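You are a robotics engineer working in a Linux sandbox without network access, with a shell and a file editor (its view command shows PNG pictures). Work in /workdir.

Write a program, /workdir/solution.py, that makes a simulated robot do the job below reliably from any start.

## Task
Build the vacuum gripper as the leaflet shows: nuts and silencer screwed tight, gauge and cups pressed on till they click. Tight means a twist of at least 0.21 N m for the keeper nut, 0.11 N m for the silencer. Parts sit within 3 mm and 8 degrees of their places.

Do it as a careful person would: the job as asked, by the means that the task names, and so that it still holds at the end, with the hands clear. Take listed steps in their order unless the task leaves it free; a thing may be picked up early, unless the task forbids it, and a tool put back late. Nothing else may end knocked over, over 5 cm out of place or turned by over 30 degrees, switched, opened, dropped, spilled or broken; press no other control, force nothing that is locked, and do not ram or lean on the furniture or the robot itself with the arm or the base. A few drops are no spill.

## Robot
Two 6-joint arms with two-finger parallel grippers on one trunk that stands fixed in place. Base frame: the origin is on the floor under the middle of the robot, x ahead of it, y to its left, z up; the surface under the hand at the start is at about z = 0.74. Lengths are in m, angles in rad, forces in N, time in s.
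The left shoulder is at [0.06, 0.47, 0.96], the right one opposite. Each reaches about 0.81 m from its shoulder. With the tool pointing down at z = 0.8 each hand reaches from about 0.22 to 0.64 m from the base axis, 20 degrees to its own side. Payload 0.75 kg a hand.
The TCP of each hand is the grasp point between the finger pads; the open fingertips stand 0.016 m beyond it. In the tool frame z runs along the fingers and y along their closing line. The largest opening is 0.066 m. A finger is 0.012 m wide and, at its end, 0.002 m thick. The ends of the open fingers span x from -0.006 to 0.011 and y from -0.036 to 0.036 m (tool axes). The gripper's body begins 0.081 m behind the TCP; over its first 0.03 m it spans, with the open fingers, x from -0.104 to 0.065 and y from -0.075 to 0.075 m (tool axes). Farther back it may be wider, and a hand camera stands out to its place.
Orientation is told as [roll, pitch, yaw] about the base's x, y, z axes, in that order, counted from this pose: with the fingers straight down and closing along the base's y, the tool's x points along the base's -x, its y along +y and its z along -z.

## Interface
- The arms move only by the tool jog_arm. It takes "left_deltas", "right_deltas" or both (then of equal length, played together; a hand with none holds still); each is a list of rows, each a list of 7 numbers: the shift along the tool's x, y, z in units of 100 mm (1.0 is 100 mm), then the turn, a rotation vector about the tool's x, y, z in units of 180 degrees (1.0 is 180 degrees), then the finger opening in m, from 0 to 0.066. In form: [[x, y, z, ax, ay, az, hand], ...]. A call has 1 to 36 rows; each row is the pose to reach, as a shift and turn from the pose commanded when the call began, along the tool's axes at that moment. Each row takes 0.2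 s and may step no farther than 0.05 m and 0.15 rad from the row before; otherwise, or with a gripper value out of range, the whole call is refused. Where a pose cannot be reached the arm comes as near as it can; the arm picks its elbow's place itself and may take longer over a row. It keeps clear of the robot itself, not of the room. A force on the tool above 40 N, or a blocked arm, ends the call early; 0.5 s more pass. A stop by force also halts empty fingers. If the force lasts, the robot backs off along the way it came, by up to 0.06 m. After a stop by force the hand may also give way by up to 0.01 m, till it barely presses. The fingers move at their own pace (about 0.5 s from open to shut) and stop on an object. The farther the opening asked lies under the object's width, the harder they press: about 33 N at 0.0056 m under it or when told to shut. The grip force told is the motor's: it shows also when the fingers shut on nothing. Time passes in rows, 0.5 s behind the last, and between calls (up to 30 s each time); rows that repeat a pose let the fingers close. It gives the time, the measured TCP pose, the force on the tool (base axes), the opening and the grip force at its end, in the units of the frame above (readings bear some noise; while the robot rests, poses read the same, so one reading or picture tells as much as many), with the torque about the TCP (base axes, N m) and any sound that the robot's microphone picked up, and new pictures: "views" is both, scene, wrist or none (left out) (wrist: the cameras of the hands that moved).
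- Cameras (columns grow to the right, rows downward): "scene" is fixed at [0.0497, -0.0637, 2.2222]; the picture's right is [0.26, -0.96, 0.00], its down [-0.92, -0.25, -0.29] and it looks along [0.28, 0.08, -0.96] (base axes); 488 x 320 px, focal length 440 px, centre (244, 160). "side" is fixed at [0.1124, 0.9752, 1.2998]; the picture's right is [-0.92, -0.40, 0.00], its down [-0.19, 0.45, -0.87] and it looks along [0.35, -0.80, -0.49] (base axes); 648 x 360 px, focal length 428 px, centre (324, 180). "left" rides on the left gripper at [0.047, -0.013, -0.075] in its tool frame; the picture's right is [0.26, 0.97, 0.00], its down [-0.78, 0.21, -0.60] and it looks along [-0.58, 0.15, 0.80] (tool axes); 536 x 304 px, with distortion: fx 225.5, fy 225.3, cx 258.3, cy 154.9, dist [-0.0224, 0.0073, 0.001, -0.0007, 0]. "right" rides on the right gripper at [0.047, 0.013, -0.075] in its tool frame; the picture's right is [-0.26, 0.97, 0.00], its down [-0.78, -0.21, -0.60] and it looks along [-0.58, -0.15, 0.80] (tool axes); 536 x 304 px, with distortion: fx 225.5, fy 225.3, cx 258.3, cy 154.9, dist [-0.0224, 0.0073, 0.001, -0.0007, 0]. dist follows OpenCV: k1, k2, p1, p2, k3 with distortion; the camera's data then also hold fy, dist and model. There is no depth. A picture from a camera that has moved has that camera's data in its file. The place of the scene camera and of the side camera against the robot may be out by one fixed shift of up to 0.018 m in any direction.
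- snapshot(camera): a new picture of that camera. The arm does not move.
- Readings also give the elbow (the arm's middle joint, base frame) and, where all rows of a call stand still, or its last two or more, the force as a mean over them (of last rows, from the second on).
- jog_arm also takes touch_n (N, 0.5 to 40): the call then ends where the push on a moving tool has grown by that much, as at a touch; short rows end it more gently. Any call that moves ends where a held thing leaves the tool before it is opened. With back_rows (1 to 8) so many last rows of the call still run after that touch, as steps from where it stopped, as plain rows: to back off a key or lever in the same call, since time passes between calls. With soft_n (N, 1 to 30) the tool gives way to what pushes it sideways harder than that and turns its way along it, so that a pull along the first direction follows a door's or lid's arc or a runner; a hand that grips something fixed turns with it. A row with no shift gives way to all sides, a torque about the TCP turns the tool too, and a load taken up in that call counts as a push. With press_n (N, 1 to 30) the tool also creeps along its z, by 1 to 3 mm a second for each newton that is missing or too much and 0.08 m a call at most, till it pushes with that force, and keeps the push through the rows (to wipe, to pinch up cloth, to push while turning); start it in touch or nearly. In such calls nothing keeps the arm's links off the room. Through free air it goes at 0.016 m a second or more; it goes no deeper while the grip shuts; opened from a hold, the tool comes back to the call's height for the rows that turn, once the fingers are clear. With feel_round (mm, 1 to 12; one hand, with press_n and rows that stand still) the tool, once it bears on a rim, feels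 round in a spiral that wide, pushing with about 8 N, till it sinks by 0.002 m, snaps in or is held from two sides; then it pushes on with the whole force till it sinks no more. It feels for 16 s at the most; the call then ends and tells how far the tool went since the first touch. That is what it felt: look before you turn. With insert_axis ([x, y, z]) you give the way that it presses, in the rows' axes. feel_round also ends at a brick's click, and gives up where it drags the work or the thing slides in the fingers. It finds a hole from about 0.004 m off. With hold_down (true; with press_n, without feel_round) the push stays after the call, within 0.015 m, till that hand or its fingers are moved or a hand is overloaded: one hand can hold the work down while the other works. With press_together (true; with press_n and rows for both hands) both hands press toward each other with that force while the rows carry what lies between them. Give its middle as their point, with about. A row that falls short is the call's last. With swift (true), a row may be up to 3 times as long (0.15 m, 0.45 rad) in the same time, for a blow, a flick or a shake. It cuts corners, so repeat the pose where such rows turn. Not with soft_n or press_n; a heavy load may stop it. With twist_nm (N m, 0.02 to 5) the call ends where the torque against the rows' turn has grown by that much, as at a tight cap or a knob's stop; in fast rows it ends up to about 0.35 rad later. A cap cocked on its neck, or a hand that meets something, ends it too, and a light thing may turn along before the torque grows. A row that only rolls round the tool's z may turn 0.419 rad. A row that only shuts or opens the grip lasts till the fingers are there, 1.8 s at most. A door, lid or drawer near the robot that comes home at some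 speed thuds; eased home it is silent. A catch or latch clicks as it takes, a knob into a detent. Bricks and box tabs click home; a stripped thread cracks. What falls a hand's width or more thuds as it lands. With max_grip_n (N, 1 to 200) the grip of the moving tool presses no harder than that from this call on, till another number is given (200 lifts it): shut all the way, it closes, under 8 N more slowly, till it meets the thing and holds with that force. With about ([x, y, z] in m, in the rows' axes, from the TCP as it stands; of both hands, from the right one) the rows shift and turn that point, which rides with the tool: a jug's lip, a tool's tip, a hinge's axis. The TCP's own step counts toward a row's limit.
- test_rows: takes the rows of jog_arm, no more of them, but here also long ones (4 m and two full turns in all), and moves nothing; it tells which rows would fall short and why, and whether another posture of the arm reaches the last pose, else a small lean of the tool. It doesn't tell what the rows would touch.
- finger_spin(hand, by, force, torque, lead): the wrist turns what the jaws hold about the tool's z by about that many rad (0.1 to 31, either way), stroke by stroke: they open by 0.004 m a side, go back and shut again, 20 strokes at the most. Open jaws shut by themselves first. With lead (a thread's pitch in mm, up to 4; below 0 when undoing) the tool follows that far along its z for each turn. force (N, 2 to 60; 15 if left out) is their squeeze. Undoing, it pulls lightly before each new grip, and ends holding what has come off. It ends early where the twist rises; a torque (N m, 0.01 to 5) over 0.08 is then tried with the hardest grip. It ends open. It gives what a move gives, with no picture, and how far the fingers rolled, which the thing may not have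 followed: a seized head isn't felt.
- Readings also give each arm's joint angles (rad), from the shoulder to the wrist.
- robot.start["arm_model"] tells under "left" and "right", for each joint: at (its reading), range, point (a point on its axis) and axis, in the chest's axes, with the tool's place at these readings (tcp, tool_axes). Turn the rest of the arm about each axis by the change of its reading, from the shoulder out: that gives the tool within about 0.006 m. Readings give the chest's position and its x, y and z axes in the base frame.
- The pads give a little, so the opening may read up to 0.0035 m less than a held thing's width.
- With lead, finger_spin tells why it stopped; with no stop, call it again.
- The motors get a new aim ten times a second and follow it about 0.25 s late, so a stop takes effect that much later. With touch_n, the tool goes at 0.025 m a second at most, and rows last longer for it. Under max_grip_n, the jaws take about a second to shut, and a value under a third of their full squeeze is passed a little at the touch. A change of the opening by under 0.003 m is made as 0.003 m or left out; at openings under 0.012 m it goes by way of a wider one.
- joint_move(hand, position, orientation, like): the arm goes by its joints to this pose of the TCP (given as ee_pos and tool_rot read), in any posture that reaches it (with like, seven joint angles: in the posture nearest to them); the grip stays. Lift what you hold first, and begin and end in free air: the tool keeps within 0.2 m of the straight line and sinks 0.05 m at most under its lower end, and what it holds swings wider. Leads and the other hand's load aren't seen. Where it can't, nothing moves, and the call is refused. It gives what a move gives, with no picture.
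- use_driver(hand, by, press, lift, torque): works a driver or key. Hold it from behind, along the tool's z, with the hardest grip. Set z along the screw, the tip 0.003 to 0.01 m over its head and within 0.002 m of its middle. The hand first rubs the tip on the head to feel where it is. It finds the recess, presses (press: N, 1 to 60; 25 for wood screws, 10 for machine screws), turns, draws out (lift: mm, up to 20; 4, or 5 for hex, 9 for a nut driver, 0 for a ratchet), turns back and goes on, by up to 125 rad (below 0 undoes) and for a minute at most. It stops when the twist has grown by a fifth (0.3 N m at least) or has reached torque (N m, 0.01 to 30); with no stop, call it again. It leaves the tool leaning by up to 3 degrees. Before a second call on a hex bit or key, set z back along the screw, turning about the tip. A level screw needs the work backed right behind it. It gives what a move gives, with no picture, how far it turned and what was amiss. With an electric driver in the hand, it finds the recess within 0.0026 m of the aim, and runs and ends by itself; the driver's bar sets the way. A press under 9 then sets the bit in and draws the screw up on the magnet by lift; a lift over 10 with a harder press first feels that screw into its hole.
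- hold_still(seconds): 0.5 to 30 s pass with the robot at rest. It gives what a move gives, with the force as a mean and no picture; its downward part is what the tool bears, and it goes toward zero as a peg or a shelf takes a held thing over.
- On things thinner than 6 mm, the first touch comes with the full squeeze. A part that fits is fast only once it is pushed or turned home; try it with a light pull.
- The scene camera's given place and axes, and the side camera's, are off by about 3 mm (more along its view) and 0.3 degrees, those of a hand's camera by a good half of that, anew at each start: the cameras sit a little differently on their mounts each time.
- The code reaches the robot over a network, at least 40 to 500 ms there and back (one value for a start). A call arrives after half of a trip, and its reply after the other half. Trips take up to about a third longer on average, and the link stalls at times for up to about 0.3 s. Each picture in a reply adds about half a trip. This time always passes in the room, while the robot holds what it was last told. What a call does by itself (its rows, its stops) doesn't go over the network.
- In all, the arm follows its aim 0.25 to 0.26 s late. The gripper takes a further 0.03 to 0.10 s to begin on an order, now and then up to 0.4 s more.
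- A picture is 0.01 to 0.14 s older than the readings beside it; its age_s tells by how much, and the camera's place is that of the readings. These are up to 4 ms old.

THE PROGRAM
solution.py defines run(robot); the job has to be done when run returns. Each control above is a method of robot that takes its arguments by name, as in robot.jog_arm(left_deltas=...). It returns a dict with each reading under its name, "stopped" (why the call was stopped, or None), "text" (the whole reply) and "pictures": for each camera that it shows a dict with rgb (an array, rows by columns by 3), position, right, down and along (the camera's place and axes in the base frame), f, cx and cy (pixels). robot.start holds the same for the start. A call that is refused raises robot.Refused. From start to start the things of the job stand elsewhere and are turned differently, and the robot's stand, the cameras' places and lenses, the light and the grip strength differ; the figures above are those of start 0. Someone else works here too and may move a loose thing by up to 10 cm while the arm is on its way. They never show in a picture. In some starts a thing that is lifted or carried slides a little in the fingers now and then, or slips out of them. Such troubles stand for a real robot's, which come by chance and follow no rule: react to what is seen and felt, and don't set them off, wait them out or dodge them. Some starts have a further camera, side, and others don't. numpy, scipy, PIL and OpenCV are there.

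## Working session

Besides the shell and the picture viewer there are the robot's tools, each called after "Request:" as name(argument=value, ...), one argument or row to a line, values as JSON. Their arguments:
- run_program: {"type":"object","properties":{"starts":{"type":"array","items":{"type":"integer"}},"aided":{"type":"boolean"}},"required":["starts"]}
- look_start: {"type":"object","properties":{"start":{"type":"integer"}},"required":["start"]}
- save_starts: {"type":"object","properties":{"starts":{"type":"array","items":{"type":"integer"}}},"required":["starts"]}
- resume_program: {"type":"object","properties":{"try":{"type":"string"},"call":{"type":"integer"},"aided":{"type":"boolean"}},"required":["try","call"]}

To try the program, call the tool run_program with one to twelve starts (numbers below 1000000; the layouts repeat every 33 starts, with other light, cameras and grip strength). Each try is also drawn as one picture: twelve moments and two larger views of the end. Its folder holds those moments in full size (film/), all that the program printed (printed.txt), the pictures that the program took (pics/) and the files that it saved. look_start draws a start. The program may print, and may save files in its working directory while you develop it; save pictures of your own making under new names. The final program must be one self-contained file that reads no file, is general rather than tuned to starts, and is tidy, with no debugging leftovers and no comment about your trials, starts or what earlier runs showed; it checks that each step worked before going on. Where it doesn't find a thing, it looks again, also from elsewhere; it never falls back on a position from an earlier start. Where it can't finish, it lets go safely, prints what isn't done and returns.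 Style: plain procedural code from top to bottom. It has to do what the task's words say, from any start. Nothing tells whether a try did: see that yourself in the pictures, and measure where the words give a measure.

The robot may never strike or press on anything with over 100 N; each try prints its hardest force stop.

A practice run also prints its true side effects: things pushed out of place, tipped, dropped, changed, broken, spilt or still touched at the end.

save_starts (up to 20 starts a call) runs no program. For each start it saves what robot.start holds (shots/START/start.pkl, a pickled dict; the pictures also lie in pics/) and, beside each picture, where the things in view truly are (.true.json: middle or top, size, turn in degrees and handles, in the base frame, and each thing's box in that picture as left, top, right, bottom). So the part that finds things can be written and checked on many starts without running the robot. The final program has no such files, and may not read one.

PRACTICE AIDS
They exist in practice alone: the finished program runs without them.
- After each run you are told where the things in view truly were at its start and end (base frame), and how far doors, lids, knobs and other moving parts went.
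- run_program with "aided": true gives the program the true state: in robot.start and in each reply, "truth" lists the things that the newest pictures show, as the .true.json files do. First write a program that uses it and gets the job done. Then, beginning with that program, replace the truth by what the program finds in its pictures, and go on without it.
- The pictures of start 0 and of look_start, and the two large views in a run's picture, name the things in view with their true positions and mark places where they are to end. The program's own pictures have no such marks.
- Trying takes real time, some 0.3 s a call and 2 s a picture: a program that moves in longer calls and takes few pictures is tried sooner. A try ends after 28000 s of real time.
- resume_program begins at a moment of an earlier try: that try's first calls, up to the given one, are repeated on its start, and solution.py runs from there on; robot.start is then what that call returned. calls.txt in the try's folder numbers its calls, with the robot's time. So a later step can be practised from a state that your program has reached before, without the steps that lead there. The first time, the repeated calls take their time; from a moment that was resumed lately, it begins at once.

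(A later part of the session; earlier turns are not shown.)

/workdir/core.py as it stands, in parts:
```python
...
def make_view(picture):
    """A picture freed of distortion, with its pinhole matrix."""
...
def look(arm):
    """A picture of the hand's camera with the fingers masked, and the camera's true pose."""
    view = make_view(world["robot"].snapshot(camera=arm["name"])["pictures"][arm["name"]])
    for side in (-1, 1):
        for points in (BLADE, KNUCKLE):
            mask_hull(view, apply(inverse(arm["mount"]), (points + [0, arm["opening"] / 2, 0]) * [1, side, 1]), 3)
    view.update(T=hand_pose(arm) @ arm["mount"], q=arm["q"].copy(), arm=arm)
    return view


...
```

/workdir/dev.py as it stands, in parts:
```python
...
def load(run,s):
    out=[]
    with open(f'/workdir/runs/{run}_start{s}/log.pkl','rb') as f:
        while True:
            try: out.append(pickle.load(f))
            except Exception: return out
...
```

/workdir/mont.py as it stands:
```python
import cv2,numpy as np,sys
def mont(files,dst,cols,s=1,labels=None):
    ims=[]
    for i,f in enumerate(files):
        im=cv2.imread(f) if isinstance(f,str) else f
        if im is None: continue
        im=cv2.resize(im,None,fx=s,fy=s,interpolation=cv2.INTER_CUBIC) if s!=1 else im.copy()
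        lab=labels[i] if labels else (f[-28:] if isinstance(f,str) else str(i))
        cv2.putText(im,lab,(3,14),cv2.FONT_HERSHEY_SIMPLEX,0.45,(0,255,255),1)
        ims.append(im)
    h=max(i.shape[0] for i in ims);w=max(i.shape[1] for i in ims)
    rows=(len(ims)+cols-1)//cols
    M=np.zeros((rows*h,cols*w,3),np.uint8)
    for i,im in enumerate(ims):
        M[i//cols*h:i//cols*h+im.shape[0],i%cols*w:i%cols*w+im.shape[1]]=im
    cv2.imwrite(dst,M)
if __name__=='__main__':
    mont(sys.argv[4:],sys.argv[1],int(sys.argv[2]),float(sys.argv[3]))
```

```bash
cd /workdir && grep -v "take\|  held\|offer\|closed" runs/013_start0/notes.txt | cut -c1-150 | sed 's/ M \[.*\] op/ op/; s/\.0\b//g' | head -95
```

```text
  43 #19 cal [487.2 93.4 787.1] ['[-8 1 -8 59 -16 -10]', '[3 5 1 -56 15 14]']
  43 #19 SAVED cal
  43 #19 PLAN cartridge (0, -118) left True 1.21 lean 30 from [497 405] to [487 -25]
  88 #42 entered 11.8 F [4, -4, 6] op 16.4 
  90 #43 press 0 h 12 d [0.5 -0.2 -0][-3 -5 2] F [-8, 9, 2] op 16.4 
  91 #44 press 4 h 11.2 d [-0 -0.1 -0][-0 -3 -1] F [-4, 6, 6] op 16.4 
  93 #45 press 8 h 11.1 d [0.5 0.4 -0][-2 -0 0] F [-0, 1, 10] op 16.4 
  94 #46 press 12 h 11.8 d [0.3 0.3 0][0 -0 -5] F [1, -1, 12] op 16.4 
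  96 #47 press 16 h 11.6 d [0.3 0.7 0][3 0 -5] F [5, -5, 16] op 16.4 
  98 #48 press 20 h 10.1 d [-0.2 0.9 0][2 5 -1] F [7, -7, 17] op 16.4 
  99 #49 press 24 h 4.2 d [-1.9 2.8 0][10 10 -3] F [12, -12, 24] op 16.4 
 101 #50 press 28 h 4.2 d [-1.9 2.8 0][10 10 -3] F [7, -8, 28] op 16.4 
 103 #51 press 28 h 4.2 d [-1.9 2.8 0][10 10 -3] F [6, -7, 28] op 16.4 
 108 #56 PLACED cartridge m0.75 n110 s3 m0.57 n44 s1 [0.4 -118.1 -5.2] [1 8] TRUE [483 -16] foot 784 tilt 12 yaw -126
 108 #56 PLAN filter (40, 70) left True 0.5 lean 5 from [456 509] to [527 164]
 137 #72 entered 9.2 F [2, -1, 3] op 12.6 
 139 #73 press 0 h 9.2 d [0.2 -0.2 0][-0 0 -0] F [-4, 3, 4] op 12.6 
 140 #74 press 4 h 8.7 d [0.4 -0.3 0][-1 -2 -0] F [-2, 1, 7] op 12.6 
 142 #75 press 8 h 6.4 d [0.3 -0.2 0][-2 -3 -0] F [2, -1, 8] op 12.6 
 144 #76 press 12 h 2.8 d [0.3 0.2 0][-0 -4 -1] F [3, -3, 11] op 12.6 
 145 #77 press 16 h -2.2 d [0.1 0.8 -0][3 -2 1] F [4, -3, 15] op 12.6 
 147 #78 press 20 h -1.9 d [0.5 0.5 0][1 -5 -1] F [3, -2, 27] op 12.6 
 149 #79 press 24 h -1.9 d [0.5 0.5 0][1 -5 1] F [8, -5, 31] op 12.6 
 150 #80 press 28 h -2.4 d [0.3 0.6 0][1 -5 -1] F [9, -6, 34] op 12.6 
 152 #81 press 28 h -2.4 d [0.7 1.3 0][-0 -4 1] F [4, -3, 32] op 12.6 
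 158 #86 PLACED filter m0.68 n29 s1 m0.91 n47 s0 [39.4 70.6 -13] [4 4] TRUE [525 170] foot 773 tilt 0 yaw -42
 158 #86 PLAN filter (40, -70) left True 1.03 lean 25 from [628 326] to [527 23]
 189 #106 entered 9.7 F [4, -2, 2] op 12.6 
 191 #107 press 0 h 9.4 d [-0.8 -1.2 -0][-6 -5 1] F [-10, 10, 2] op 12.6 
 192 #108 press 4 h 8.3 d [-0.3 -0.9 -0][-1 -4 0] F [-6, 6, 5] op 12.6 
 194 #109 press 8 h 8.4 d [-0 -1.2 -0][1 -2 0] F [-4, 5, 9] op 12.6 
 196 #110 press 12 h 8.4 d [0.4 -0.5 -0][-2 -1 3] F [7, -6, 13] op 12.6 
 197 #111 press 16 h 3 d [-0.9 0.7 0][5 3 -4] F [7, -6, 14] op 12.6 
 199 #112 press 20 h 1.1 d [-1.1 0.9 0][6 4 -4] F [-1, 2, 18] op 12.6 
 201 #113 press 24 h -2.4 d [-1.9 1.7 0][7 5 -4] F [9, -8, 25] op 12.6 
 202 #114 press 28 h -1.7 d [-1.8 1.6 0][5 3 -4] F [8, -7, 31] op 12.6 
 204 #115 press 28 h -1.7 d [-1.8 1.6 0][6 3 -6] F [8, -8, 32] op 12.6 
 209 #120 PLACED filter m0.58 n85 s9 m0.74 n44 s1 [39.4 -70.3 -12] [11 7] TRUE [525 31] foot 776 tilt 7 yaw 83
 209 #120 PLAN filter (-40, 70) left True 0.53 lean 0 from [464 302] to [449 163]
 240 #140 entered 9.3 F [-7, 6, 2] op 12.6 
 242 #141 press 0 h 8.8 d [1.2 -1.2 0][-3 -3 -0] F [3, -2, 2] op 12.6 
 244 #142 press 4 h 7.5 d [0.8 -0.4 0][0 -3 -1] F [3, -1, 7] op 12.6 
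 245 #143 press 8 h 5.5 d [0.9 0.8 0][1 -2 1] F [2, -1, 8] op 12.6 
 247 #144 press 12 h 3 d [0.9 0.8 -0][1 -1 3] F [3, -2, 12] op 12.6 
 248 #145 press 16 h -0.7 d [0.8 0.8 -0][1 -1 3] F [6, -4, 14] op 12.6 
 250 #146 press 20 h -3.7 d [0.7 0.9 -0][1 -1 2] F [8, -5, 24] op 12.6 
 252 #147 press 24 h -3.2 d [0.9 0.7 0][-1 -3 2] F [6, -3, 32] op 12.6 
 253 #148 press 28 h -3.2 d [0.9 0.7 0][-1 -3 0] F [5, -2, 34] op 12.6 
 255 #149 press 28 h -3.2 d [0.9 0.7 0][-1 -3 0] F [5, -3, 32] op 12.6 
 261 #154 PLACED filter m0.73 n87 s1 m0.90 n42 s1 [-39.7 70.2 -14.9] [-4 3] TRUE [445 170] foot 773 tilt 0 yaw -92
 261 #154 PLAN filter (-40, -70) left True 1.07 lean 15 from [332 140] to [447 24]
 290 #170 entered 9.6 F [2, -3, 3] op 12.6 
 292 #171 press 0 h 9.1 d [0.8 -0 0][-0 0 1] F [-6, 7, 3] op 12.6 
 294 #172 press 4 h 7.9 d [0.3 0.6 -0][2 1 1] F [2, -1, 7] op 12.6 
 295 #173 press 8 h 7.2 d [0.7 0.1 0][-2 -2 1] F [5, -5, 11] op 12.6 
 297 #174 press 12 h 6.8 d [0.8 -0.1 0][-4 -3 1] F [7, -7, 13] op 12.6 
 299 #175 press 16 h 3.5 d [-0 0.4 0][-2 1 1] F [3, -3, 15] op 12.6 
 300 #176 press 20 h 1.9 d [-0.2 1.1 0][-1 -1 1] F [5, -5, 19] op 12.6 
 302 #177 press 24 h 1.5 d [-0 1.7 0][-2 2 -1] F [3, -3, 22] op 12.6 
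 304 #178 press 28 h -0.8 d [-0.6 2.3 -0][1 5 -1] F [4, -3, 25] op 12.6 
 305 #179 press 28 h -0.8 d [-0.6 2.3 -0][1 5 -1] F [5, -4, 29] op 12.6 
 311 #184 PLACED filter m0.76 n107 s11 m0.74 n42 s0 [-40.4 -69.9 -11.3] [-3 10] TRUE [445 30] foot 777 tilt 5 yaw -107
 311 #184 PLAN stem (40, 70) left True 0.32 lean 5 from [570 592] to [528 163]
 345 #204 entered 17.3 F [-10, 8, -0] op 20.6 
 347 #205 entered 11.7 F [2, -1, 3] op 20.6 
 348 #206 entered 1.5 F [3, -2, 8] op 20.6 
 350 #207 press 0 h 0.4 d [0.5 0.1 0][-2 -7 4] F [-5, 3, 5] op 20.6 
 352 #208 press 5 h 0.9 d [0.4 -0.4 0][-4 -6 4] F [-9, 6, 8] op 20.6 
 353 #209 press 10 h 0.9 d [0.6 -0.3 0][-5 -3 5] F [-7, 5, 13] op 20.6 
 359 #214 PLACED stem m0.97 n20 s3 m0.84 n126 s0 [39.6 69.8 0.8] [2 2] TRUE [525 170] foot 786 tilt 0 yaw 95
 359 #214 PLAN stem (40, -70) left True 0.95 lean 30 from [319 80] to [528 23]
 389 #230 entered 18.8 F [-11, 9, 3] op 20.6 
 390 #231 entered 9.9 F [4, -2, 3] op 20.6 
 392 #232 entered 3.6 F [2, -1, 6] op 20.6 
 394 #233 press 0 h 3 d [0.2 -0.9 -0][-2 -2 -4] F [-8, 8, 2] op 20.6 
 395 #234 press 5 h 4.3 d [0.3 -1.1 -0][-3 -4 -6] F [0, 0, 8] op 20.6 
 397 #235 press 10 h 3.6 d [-0.3 -0.9 -0][-2 -2 -7] F [2, -2, 11] op 20.6 
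 403 #240 PLACED stem m0.85 n36 s0 m0.74 n112 s2 [40.5 -71.2 2.2] [-5 -2] TRUE [526 29] foot 788 tilt 1 yaw 7
 403 #240 PLAN stem (-40, 70) left True 0.31 lean 0 from [392 415] to [449 163]
 432 #258 entered 19.4 F [2, -2, 3] op 20.3 
 434 #259 entered 8.2 F [2, -0, 3] op 20.3 
 435 #260 entered 0.9 F [3, -1, 10] op 20.3 
 437 #261 press 0 h 0.4 d [-0.2 0.4 0][-0 -3 4] F [-7, 6, 6] op 20.3 
 439 #262 press 5 h 0.7 d [-0.3 0.5 0][1 -2 4] F [-1, 1, 11] op 20.3 
 440 #263 press 10 h 0.7 d [-0.1 1 0][1 -1 5] F [-4, 4, 14] op 20.3 
 446 #268 PLACED stem m0.90 n103 s1 m0.83 n124 s0 [-39.9 69.9 0.7] [0 1] TRUE [445 170] foot 786 tilt 0 yaw -65
 446 #268 PLAN stem (-40, -70) left True 0.76 lean 15 from [276 515] to [448 23]
 475 #284 entered 20.1 F [-11, 14, 3] op 20.6 
 477 #285 entered 9.4 F [2, -2, 6] op 20.6 
 479 #286 entered 3.7 F [1, 0, 8] op 20.6 
 480 #287 press 0 h 3.8 d [1.1 -0.3 0][-7 -10 4] F [-8, 9, 2] op 20.6 
 482 #288 press 5 h 4 d [0.9 -0.5 0][-6 -7 4] F [-5, 7, 7] op 20.6 
 484 #289 press 10 h 4.5 d [1.2 -1 0][-5 -6 4] F [-2, 2, 12] op 20.6 
 489 #294 PLACED stem m0.82 n113 s3 m0.83 n130 s1 [-39.5 -70.6 3.9] [7 -9] TRUE [446 29] foot 789 tilt 1 yaw -46
 489 #294 PLAN bar (40, 0) right False 1.17 lean 0 from [315 -249] to [306 -100]
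```

```bash
cd /workdir && for s in 0 4 12; do echo == $s; python - $s <<'E'
import re,sys
L=open(f'/workdir/runs/013_start{sys.argv[1]}/notes.txt').read().split('\n')
cur=[];last=''
for l in L:
    b=l.split(None,2)[2] if len(l.split(None,2))>2 else ''
    if b.startswith('PLAN') or b.startswith('NO PLAN'): print(' '.join(cur));cur=[];print(l[:100]);n=0
    elif b.startswith('offer'): last=b;n+=1;(cur and cur.append('\n     after: '+b[b.find('miss'):]))
    elif b.startswith('entered'):
        if not cur: cur.append('   before(%d): '%n+last[6:]+'\n    ')
        cur.append('e'+b.split()[1])
    elif b.startswith('press'): cur.append(b.split()[1]+':'+b.split()[3]+('!' if 'force' in b else ''))
    elif b.startswith('PLACED'): cur.append(' => '+b[b.find('TRUE'):])
    elif 'SLID' in b: cur and cur.append('SLID') or print('    ',b)
print(' '.join(cur))
E
done 2>&1 | grep -v "^$" | sed 's/ yaw.*//' | awk '/== 0/{z=1} /== 4/{z=0} {if(!z || !/^ +e[0-9]/) print}' | cut -c1-170
```

```text
== 0
  43 #19 PLAN cartridge (0, -118) left True 1.21 lean 30 from [497 405] to [487 -25]
     held m0.33 n25 s0 | m0.51 n36 s1 SLID [-2.7 -0.2 -0.6][0 -50 -0] [-2.7 -0.2 -0.6][0 -50 -0]
   before(6): m0.80 n122 s1 miss [0.4 -0 -15.6] turn [1 -1 0] TRUE [483 -16] foot 795.0 tilt 0
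     after: miss [1.3 -1.6 -6.3] turn [30 22 -0] TRUE [483 -15] foot 784.0 tilt 13
 108 #56 PLAN filter (40, 70) left True 0.5 lean 5 from [456 509] to [527 164]
     held m0.72 n24 s1 | m0.96 n31 s1 SLID [-0.4 0.5 0][-0 -31 0] [-0.4 0.5 0][-0 -31 0]
   before(3): m0.86 n34 s1 miss [0.1 -0 -15.6] turn [6 0 -0] TRUE [524 170] foot 790.0 tilt 2
     after: miss [-2 -0.6 2.2] turn [6 5 -0] TRUE [525 170] foot 773.0 tilt 0
 158 #86 PLAN filter (40, -70) left True 1.03 lean 25 from [628 326] to [527 23]
     held m0.60 n34 s4 | m0.89 n50 s2 SLID [-2.7 0.6 0.3][-0 -50 0] [-2.7 0.6 0.3][-0 -50 0]
     held m0.21 n12 s0 | m0.39 n18 s2 SLID [-2.1 0.4 -2.6][-0 -13 0] [-2.1 0.4 -2.6][-0 -13 0]
   before(5): m0.77 n147 s1 miss [0.2 -0.1 -14] turn [-0 -10 0] TRUE [524 31] foot 789.0 tilt 3
     after: miss [1.1 -0.9 1.7] turn [-6 -14 0] TRUE [524 31] foot 776.0 tilt 7
 209 #120 PLAN filter (-40, 70) left True 0.53 lean 0 from [464 302] to [449 163]
   before(5): m0.83 n70 s1 miss [0.4 -0.1 -14.9] turn [2 6 0] TRUE [444 170] foot 791.0 tilt 0
     after: miss [-0.4 -0.1 3.7] turn [3 10 0] TRUE [445 170] foot 773.0 tilt 1
 261 #154 PLAN filter (-40, -70) left True 1.07 lean 15 from [332 140] to [447 24]
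     held m0.68 n31 s1 | m0.91 n41 s1 SLID [-1.2 0.6 -0.1][-0 -34 0] [-1.2 0.6 -0.1][-0 -34 0]
     held m0.26 n11 s0 | m0.41 n17 s1 SLID [-1.2 -0.3 -1.4][0 -11 -0] [-1.2 -0.3 -1.4][0 -11 -0]
   before(3): m0.77 n117 s2 miss [-0.1 0.2 -15.1] turn [2 4 0] TRUE [445 30] foot 790.0 tilt 2
     after: miss [1.1 -1.1 0.7] turn [2 -1 0] TRUE [445 30] foot 777.0 tilt 5
 311 #184 PLAN stem (40, 70) left True 0.32 lean 5 from [570 592] to [528 163]
   before(5): none miss [0.4 -0.1 -22.4] turn [-4 -1 -0] TRUE [525 170] foot 808.0 tilt 0
     after: miss [-0.7 0.5 -1.1] turn [2 2 -0] TRUE [525 169] foot 786.0 tilt 0
 359 #214 PLAN stem (40, -70) left True 0.95 lean 30 from [319 80] to [528 23]
     held m0.58 n78 s0 | m0.72 n97 s1 SLID [1.1 -0.4 -1.6][1 2 -0] [1.1 -0.4 -1.6][1 2 -0]
   before(3): m0.68 n67 s1 miss [0.3 -0.1 -22.4] turn [-2 -0 -0] TRUE [525 30] foot 808.0 tilt 1
     after: miss [0.1 0.1 -2.8] turn [-0 2 -0] TRUE [525 30] foot 788.0 tilt 1
 403 #240 PLAN stem (-40, 70) left True 0.31 lean 0 from [392 415] to [449 163]
   before(4): m0.84 n77 s1 miss [-0.2 -0.4 -23.3] turn [-7 -5 -0] TRUE [446 170] foot 809.0 tilt 0
     after: miss [-0.1 0.1 -0.3] turn [-6 -3 -0] TRUE [445 169] foot 786.0 tilt 0
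 446 #268 PLAN stem (-40, -70) left True 0.76 lean 15 from [276 515] to [448 23]
   before(3): m0.75 n72 s2 miss [0.3 -0.2 -22.5] turn [-1 -4 0] TRUE [445 30] foot 808.0 tilt 0
     after: miss [0.3 -0.1 -4.9] turn [2 -4 0] TRUE [446 29] foot 789.0 tilt 3
 489 #294 PLAN bar (40, 0) right False 1.17 lean 0 from [315 -249] to [306 -100]
 530 #313 PLAN bar (40, 0) left True 1.64 lean 25 from [307 -97] to [528 93]
     held m0.42 n63 s1 | m0.84 n126 s0 SLID [-0.2 0.4 0.1][0 -27 1] [-0.2 0.4 0.1][0 -27 1]
   before(5): m0.91 n32 s1 miss [-0.3 -0.1 -38.2] turn [-0 -7 -5] TRUE [526 99] foot 827.0 tilt 0
     after: miss [0.4 0 -2.6] turn [12 -8 -7] TRUE [525 99] foot 790.0 tilt 1
 596 #351 PLAN bar (-40, 0) right False 1.1 lean 0 from [418 -158] to [326 0]
 635 #368 PLAN bar (-40, 0) left True 1.02 lean 0 from [329 1] to [448 93]
   before(6): m0.88 n57 s0 miss [0.2 0.1 -37.1] turn [-1 -2 -2] TRUE [445 99] foot 825.0 tilt 0
     after: miss [-0.3 0.6 -3.8] turn [7 1 -4] TRUE [445 99] foot 790.0 tilt 1
== 4
  41 #19 PLAN cartridge (0, -118) left True 2.26 lean 45 from [413 233] to [481 -118]
     held m0.31 n25 s1 | m0.47 n35 s3 SLID [-2.2 -0.2 -4][0 8 -0] [-2.2 -0.2 -4][0 8 -0]
   before(5): m0.80 n132 s2 miss [0 -0.3 -15.9] turn [-7 -2 -0] TRUE [484 -116] foot 794.0 tilt 1
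     e11.9 0:11.4 4:12.2 8:11.8 12:10.2 16:10.6 20:3.6 24:3.2 28:2.0 28:1.9 SLID 
     after: miss [2.2 -3.9 -8.1] turn [-26 -11 -0] TRUE [483 -116] foot 784.0 tilt 11
 102 #55 PLAN filter (40, 70) left True 0.76 lean 15 from [486 223] to [521 71]
     held m0.68 n30 s1 | m0.94 n39 s1 SLID [-1.8 0.5 0.6][-0 -30 0] [-1.8 0.5 0.6][-0 -30 0]
     held m0.10 n4 s0 | m0.50 n14 s4 SLID [-3.6 0.3 -3.1][0 -12 -0] [-3.6 0.3 -3.1][0 -12 -0]
   before(6): m0.74 n32 s1 miss [-0.1 -0.2 -14.5] turn [-5 -11 0] TRUE [524 70] foot 791.0 tilt 2
     e10.4 0:6.8 4:3.6 8:1.5 12:2.0 16:0.9 20:0.5 24:-3.7 28:-5.4 SLID 
     after: miss [-0.4 0 1.9] turn [-5 -3 -0] TRUE [524 71] foot 776.0 tilt 7
 148 #90 PLAN filter (40, -70) right True 1.12 lean 30 from [282 147] to [520 -69]
     held m0.18 n8 s0 | m0.35 n15 s1 SLID [-1.3 0.2 -1][-0 9 0] [-1.3 0.2 -1][-0 9 0]
   before(6): m0.69 n75 s2 miss [-0 0.1 -15.2] turn [7 -9 -0] TRUE [525 -71] foot 789.0 tilt 1
     e10.1 0:10.3 4:10.7 8:10.0 12:9.1 16:8.0 20:3.8 24:3.1 28:0.4 28:0.7 SLID 
     after: miss [1.9 3.8 -0.2] turn [5 -9 -0] TRUE [524 -72] foot 778.0 tilt 9
 209 #128 PLAN filter (-40, 70) left True 0.5 lean 5 from [331 186] to [441 71]
     held m0.69 n23 s1 | m0.91 n30 s0 SLID [-0.9 0.3 0.5][-0 -26 0] [-0.9 0.3 0.5][-0 -26 0]
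   before(6): m0.84 n89 s1 miss [0.4 -0.3 -14.5] turn [-0 -9 0] TRUE [445 70] foot 789.0 tilt 2
     e9.6 0:8.9 4:8.3 8:6.7 12:2.5 16:1.2 20:-2.1 24:-5.2 
     after: miss [1.8 -1.8 5.2] turn [-1 -7 0] TRUE [445 70] foot 772.0 tilt 0
 263 #165 PLAN filter (-40, -70) left True 1.51 lean 30 from [374 70] to [439 -67]
   before(5): m0.77 n112 s1 miss [-0.2 -0 -14.5] turn [-3 -6 -0] TRUE [445 -70] foot 788.0 tilt 1
     e10.6 0:11.7 4:8.7 8:5.6 12:3.3 16:-0.2 20:-0.9 24:-0.9 28:-1.7 28:-1.7 
     after: miss [0.6 -0.4 1.2] turn [-4 -6 0] TRUE [444 -69] foot 772.0 tilt 1
 309 #199 PLAN stem (40, 70) left True 0.61 lean 15 from [293 75] to [519 73]
   before(8): m0.53 n20 s3 miss [-0.1 -0 -22.8] turn [6 -7 -0] TRUE [525 70] foot 810.0 tilt 0
     e16.4 e10.7 e3.4 0:3.0 5:2.2 10:2.3 
     after: miss [0.3 -1.3 -2.6] turn [2 -3 0] TRUE [525 70] foot 788.0 tilt 1
 355 #235 PLAN stem (40, -70) left True 1.62 lean 40 from [510 449] to [519 -67]
   before(8): m0.74 n68 s1 miss [0 -0.2 -23.8] turn [-15 -13 0] TRUE [609 -5] foot 740.0 tilt 0
     e20.9 e8.6 e6.6 0:5.8 5:6.5 10:4.7 
     after: miss [-0.7 -2.9 -6.2] turn [-19 -13 0] TRUE [609 -5] foot 740.0 tilt 0
 406 #273 PLAN stem (-40, 70) left True 0.33 lean 5 from [450 368] to [439 73]
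   before(4): m0.76 n66 s1 miss [-0.1 -0.2 -21.3] turn [4 9 0] TRUE [444 70] foot 808.0 tilt 1
     e15.9 e13.9 e-0.9 0:-0.9 5:-0.9 10:-0.9 
     after: miss [0.4 -0.4 -0.2] turn [4 4 -0] TRUE [445 70] foot 786.0 tilt 0
 448 #303 NO PLAN stem (-40, -70)
 448 #303 PLAN bar (40, 0) right True 3.08 lean 35 from [435 -431] to [519 3]
   before(5): m0.81 n59 s1 miss [0.5 -0 -38.6] turn [4 -10 -3] TRUE [339 -349] foot 740.0 tilt 0
     e31.0 e18.9 e0.5 0:0.1 5:-3.8 10:-3.8 
     after: miss [0.9 -0.3 3.7] turn [3 -10 -9] TRUE [339 -349] foot 740.0 tilt 0
 514 #342 PLAN bar (-40, 0) right True 1.89 lean 20 from [339 -349] to [439 3]
     held m0.27 n39 s2 | m0.83 n118 s5 SLID [1.4 -0.1 4.7][1 -4 3] [1.4 -0.1 4.7][1 -4 3]
     held m0.39 n56 s0 | m0.68 n96 s0 SLID [0 0.1 -0.4][0 -35 -0] [0 0.1 -0.4][0 -35 -0]
   before(6): m0.76 n32 s0 miss [0 0 -37.7] turn [6 -10 3] TRUE [446 1] foot 826.0 tilt 1
     e31.1 e19.2 e1.0 0:0.0 5:-0.5 10:-1.1 SLID 
     after: miss [0.6 0.9 0.1] turn [-31 -8 6] TRUE [445 1] foot 786.0 tilt 2
== 12
  43 #19 PLAN cartridge (0, -118) left True 1.69 lean 35 from [194 185] to [388 -116]
     held m0.64 n46 s1 | m0.83 n59 s3 SLID [-1.4 0.9 2.6][-0 5 0] [-1.4 0.9 2.6][-0 5 0]
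   before(4): m0.80 n126 s2 miss [-0 -0.4 -15.4] turn [-5 -11 0] TRUE [384 -115] foot 794.0 tilt 1
     e11.1 0:11.0 4:9.8 8:10.6 12:9.3 16:9.3 20:3.9 24:1.4 28:0.3 28:-4.1 
     after: miss [4.9 -4.8 3.2] turn [-24 -21 0] TRUE [384 -116] foot 783.0 tilt 10
 108 #55 PLAN filter (40, 70) left True 0.47 lean 0 from [546 498] to [424 72]
     held m0.71 n20 s1 | m0.92 n27 s1 SLID [0.3 0.6 -1][-1 -36 -0] [0.3 0.6 -1][-1 -36 -0]
     held m0.54 n17 s0 | m0.73 n21 s1 SLID [-1.6 -0.1 -0.3][-0 -52 -0] [-1.6 -0.1 -0.3][-0 -52 -0]
   before(4): m0.75 n49 s2 miss [-0 -0.1 -14.6] turn [1 5 0] TRUE [425 70] foot 789.0 tilt 2
     e10.2 0:9.1 4:9.1 8:6.9 12:5.2 16:2.7 20:-1.8 24:-1.8 28:-1.8 28:-1.2 SLID 
     after: miss [-2.9 1.5 1.5] turn [42 43 0] TRUE [425 70] foot 774.0 tilt 1
 158 #87 PLAN filter (40, -70) left True 1.07 lean 25 from [524 107] to [426 -69]
     held m0.61 n31 s3 | m0.89 n45 s3 SLID [-2.3 1.2 0.4][-0 -52 0] [-2.3 1.2 0.4][-0 -52 0]
     held m0.26 n13 s0 | m0.53 n24 s2 SLID [-1.8 0.5 -3][-0 -15 0] [-1.8 0.5 -3][-0 -15 0]
   before(4): m0.79 n86 s1 miss [-0 -0.2 -16.1] turn [-12 -5 -0] TRUE [425 -69] foot 791.0 tilt 4
     e9.4 0:8.1 4:7.6 8:7.8 12:7.8 16:7.3 20:-0.9 24:-2.3 28:-1.5 28:-1.5 SLID 
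     after: miss [-0.6 -0.7 -2.5] turn [-8 -0 -0] TRUE [425 -69] foot 777.0 tilt 7
 208 #121 PLAN filter (-40, 70) left True 0.87 lean 5 from [505 286] to [346 69]
     held m0.64 n19 s2 | m0.87 n27 s2 SLID [-0.3 1.1 0.5][-1 -36 0] [-0.3 1.1 0.5][-1 -36 0]
     held m0.34 n10 s0 | m0.64 n15 s2 SLID [-2.2 -0.2 -0.9][-0 -69 -0] [-2.2 -0.2 -0.9][-0 -69 -0]
   before(4): m0.85 n93 s3 miss [0 0.1 -13.9] turn [-2 2 -0] TRUE [345 70] foot 789.0 tilt 2
     e9.9 0:8.9 4:7.6 8:5.9 12:4.4 16:1.7 20:-0.7 24:-0.7 28:-0.7 28:-0.7 SLID 
     after: miss [-0.8 0.9 0.8] turn [51 39 0] TRUE [345 70] foot 775.0 tilt 3
 261 #157 PLAN filter (-40, -70) left True 4.3 lean 15 from [461 391] to [347 -71]
     held m0.69 n31 s1 | m0.94 n39 s2 SLID [-1.6 1.1 1.4][-0 -35 0] [-1.6 1.1 1.4][-0 -35 0]
     held m0.40 n17 s0 | m0.56 n20 s1 SLID [-1.6 0.4 -0.3][-0 7 0] [-1.6 0.4 -0.3][-0 7 0]
   before(3): m0.78 n90 s2 miss [0.2 -0.2 -15.4] turn [-3 5 0] TRUE [344 -69] foot 791.0 tilt 2
     e9.8 0:8.8 4:7.1 8:5.1 12:1.6 16:-1.5 20:-2.7 24:-2.7 28:-3.2 28:-3.2 SLID 
     after: miss [-0.8 0 2.2] turn [-6 -1 -0] TRUE [345 -70] foot 774.0 tilt 5
 312 #189 PLAN stem (40, 70) left True 0.34 lean 0 from [285 245] to [426 70]
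   before(4): none miss [-0.4 0.1 -23.7] turn [-8 -4 -0] TRUE [426 69] foot 809.0 tilt 1
     e15.7 e10.2 e0.7 0:0.7 5:1.3 10:1.1 
     after: miss [-0.4 0 -1] turn [-4 -0 -0] TRUE [426 69] foot 786.0 tilt 1
 354 #217 PLAN stem (40, -70) left True 1.17 lean 30 from [196 121] to [427 -70]
     held m0.33 n44 s0 | m0.46 n65 s5 SLID [3.6 -0 -2.5][-1 136 0] [3.6 -0 -2.5][-1 136 0]
   before(3): m0.72 n86 s0 miss [0.4 0.1 -23.4] turn [8 -3 -0] TRUE [425 -70] foot 809.0 tilt 1
     e19.8 e18.0 e12.8 0:12.4 5:12.1 10:11.8 SLID 
     after: miss [0.3 0.2 -12.9] turn [-90 -76 1] TRUE [429 -75] foot 793.0 tilt 24
 400 #243 PLAN stem (-40, 70) left True 2.36 lean 15 from [495 19] to [346 70]
   before(6): m0.72 n87 s2 miss [-0 0.1 -23.4] turn [-10 3 -0] TRUE [345 69] foot 809.0 tilt 1
     e19.8 e7.9 e2.8 0:2.5 5:2.0 10:1.6 
     after: miss [-0.3 -0.1 -1.7] turn [0 4 -0] TRUE [345 70] foot 788.0 tilt 0
 446 #275 NO PLAN stem (-40, -70)
 446 #275 PLAN bar (40, 0) right True 1.81 lean 15 from [368 -307] to [426 0]
     held m0.34 n46 s2 | m0.76 n103 s7 SLID [1.2 -0.1 0.6][1 152 1] [1.2 -0.1 0.6][1 152 1]
     held m0.34 n45 s1 | m0.69 n93 s2 SLID [2.1 0.2 -1.2][-1 43 -3] [2.1 0.2 -1.2][-1 43 -3]
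     held m0.40 n54 s0 | m0.62 n84 s1 SLID [0.2 -0 -1.1][-0 -35 1] [0.2 -0 -1.1][-0 -35 1]
   before(7): m0.84 n55 s0 miss [-0.2 -0.2 -37.8] turn [188 -2 -6] TRUE [425 2] foot 809.0 tilt 11
     e32.3 e19.5 e15.6 0:16.2 5:14.1 10:13.2 SLID 
     after: miss [-0.8 0.7 -14.6] turn [150 3 -7] TRUE [425 2] foot 789.0 tilt 9
 515 #317 NO PLAN bar (-40, 0)
```

```bash
cd /workdir && cat > peek.py <<'E'
from dev import *
import mont
def entry_view(e,name=None):
    P=e['r']['pictures'];name=name or list(P)[0];return make_view(P[name])
def crop(e,u=268,v=110,w=70,h=60,s=4,gamma=0.7):
    im=entry_view(e)['rgb'];im=(255*(im.clip(0,255)/255)**gamma).astype(np.uint8)[...,::-1]
    return cv2.resize(im[max(0,v-h):v+h,u-w:u+w],None,fx=s,fy=s,interpolation=cv2.INTER_CUBIC)
E
python - <<'E'
from peek import *
L=load('013',0)
keys=set()
for e in L: keys|=set(e['r'])
print(keys)
import collections,re
c=collections.Counter(re.sub(r'[-\d.]+','#',l)[:110] for s in(0,4,12) for e in load('013',s) for l in e['r'].get('text','').split('\n') if not re.match(r'(left|right)_|time_s|chest',l))
for k,v in c.most_common(14): print(v,k)
idx=[i for i,e in enumerate(L) if e['call']=='snapshot']
import subprocess
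sel=[25,27,30,32,40,52,95,97,100,102,104,116]
sel=[min(idx,key=lambda i:abs(i-k)) for k in sel]
mont.mont([crop(L[i],w=55,h=60,s=3) for i in sel],'v/a.png',6,1,[str(i) for i in sel])
E
```

```text
{'right_joint angles', 'truth', "right joints allow a turn about the tool's z of", 'arm_model', "left joints allow a turn about the tool's z of", 'right_ft_torque', 'right_tool_rot', 'time_s', 'right_grasp_force', 'right_mean force', 'stopped', 'left_grasp_force', 'pictures', 'right_elbow', 'taken', 'left_ft_torque', 'left_ee_pos', 'text', 'right_opening', 'left_mean force', 'chest axes', 'left_force', 'left_joint angles', 'left_elbow', 'left_tool_rot', 'right_force', 'right_ee_pos', 'chest position', 'left_opening'}
573 left joints allow a turn about the tool's z of: [#, #]
381 taken
175 stops so far: #, the hardest at # N
137 right joints allow a turn about the tool's z of: [#, #]
1 stopped in row # (right hand): the held thing left the tool; the commanded pose is now the measured one
1 stopped in row # (left hand): the force on the tool passed its limit at # N (the readings are from after the s
```

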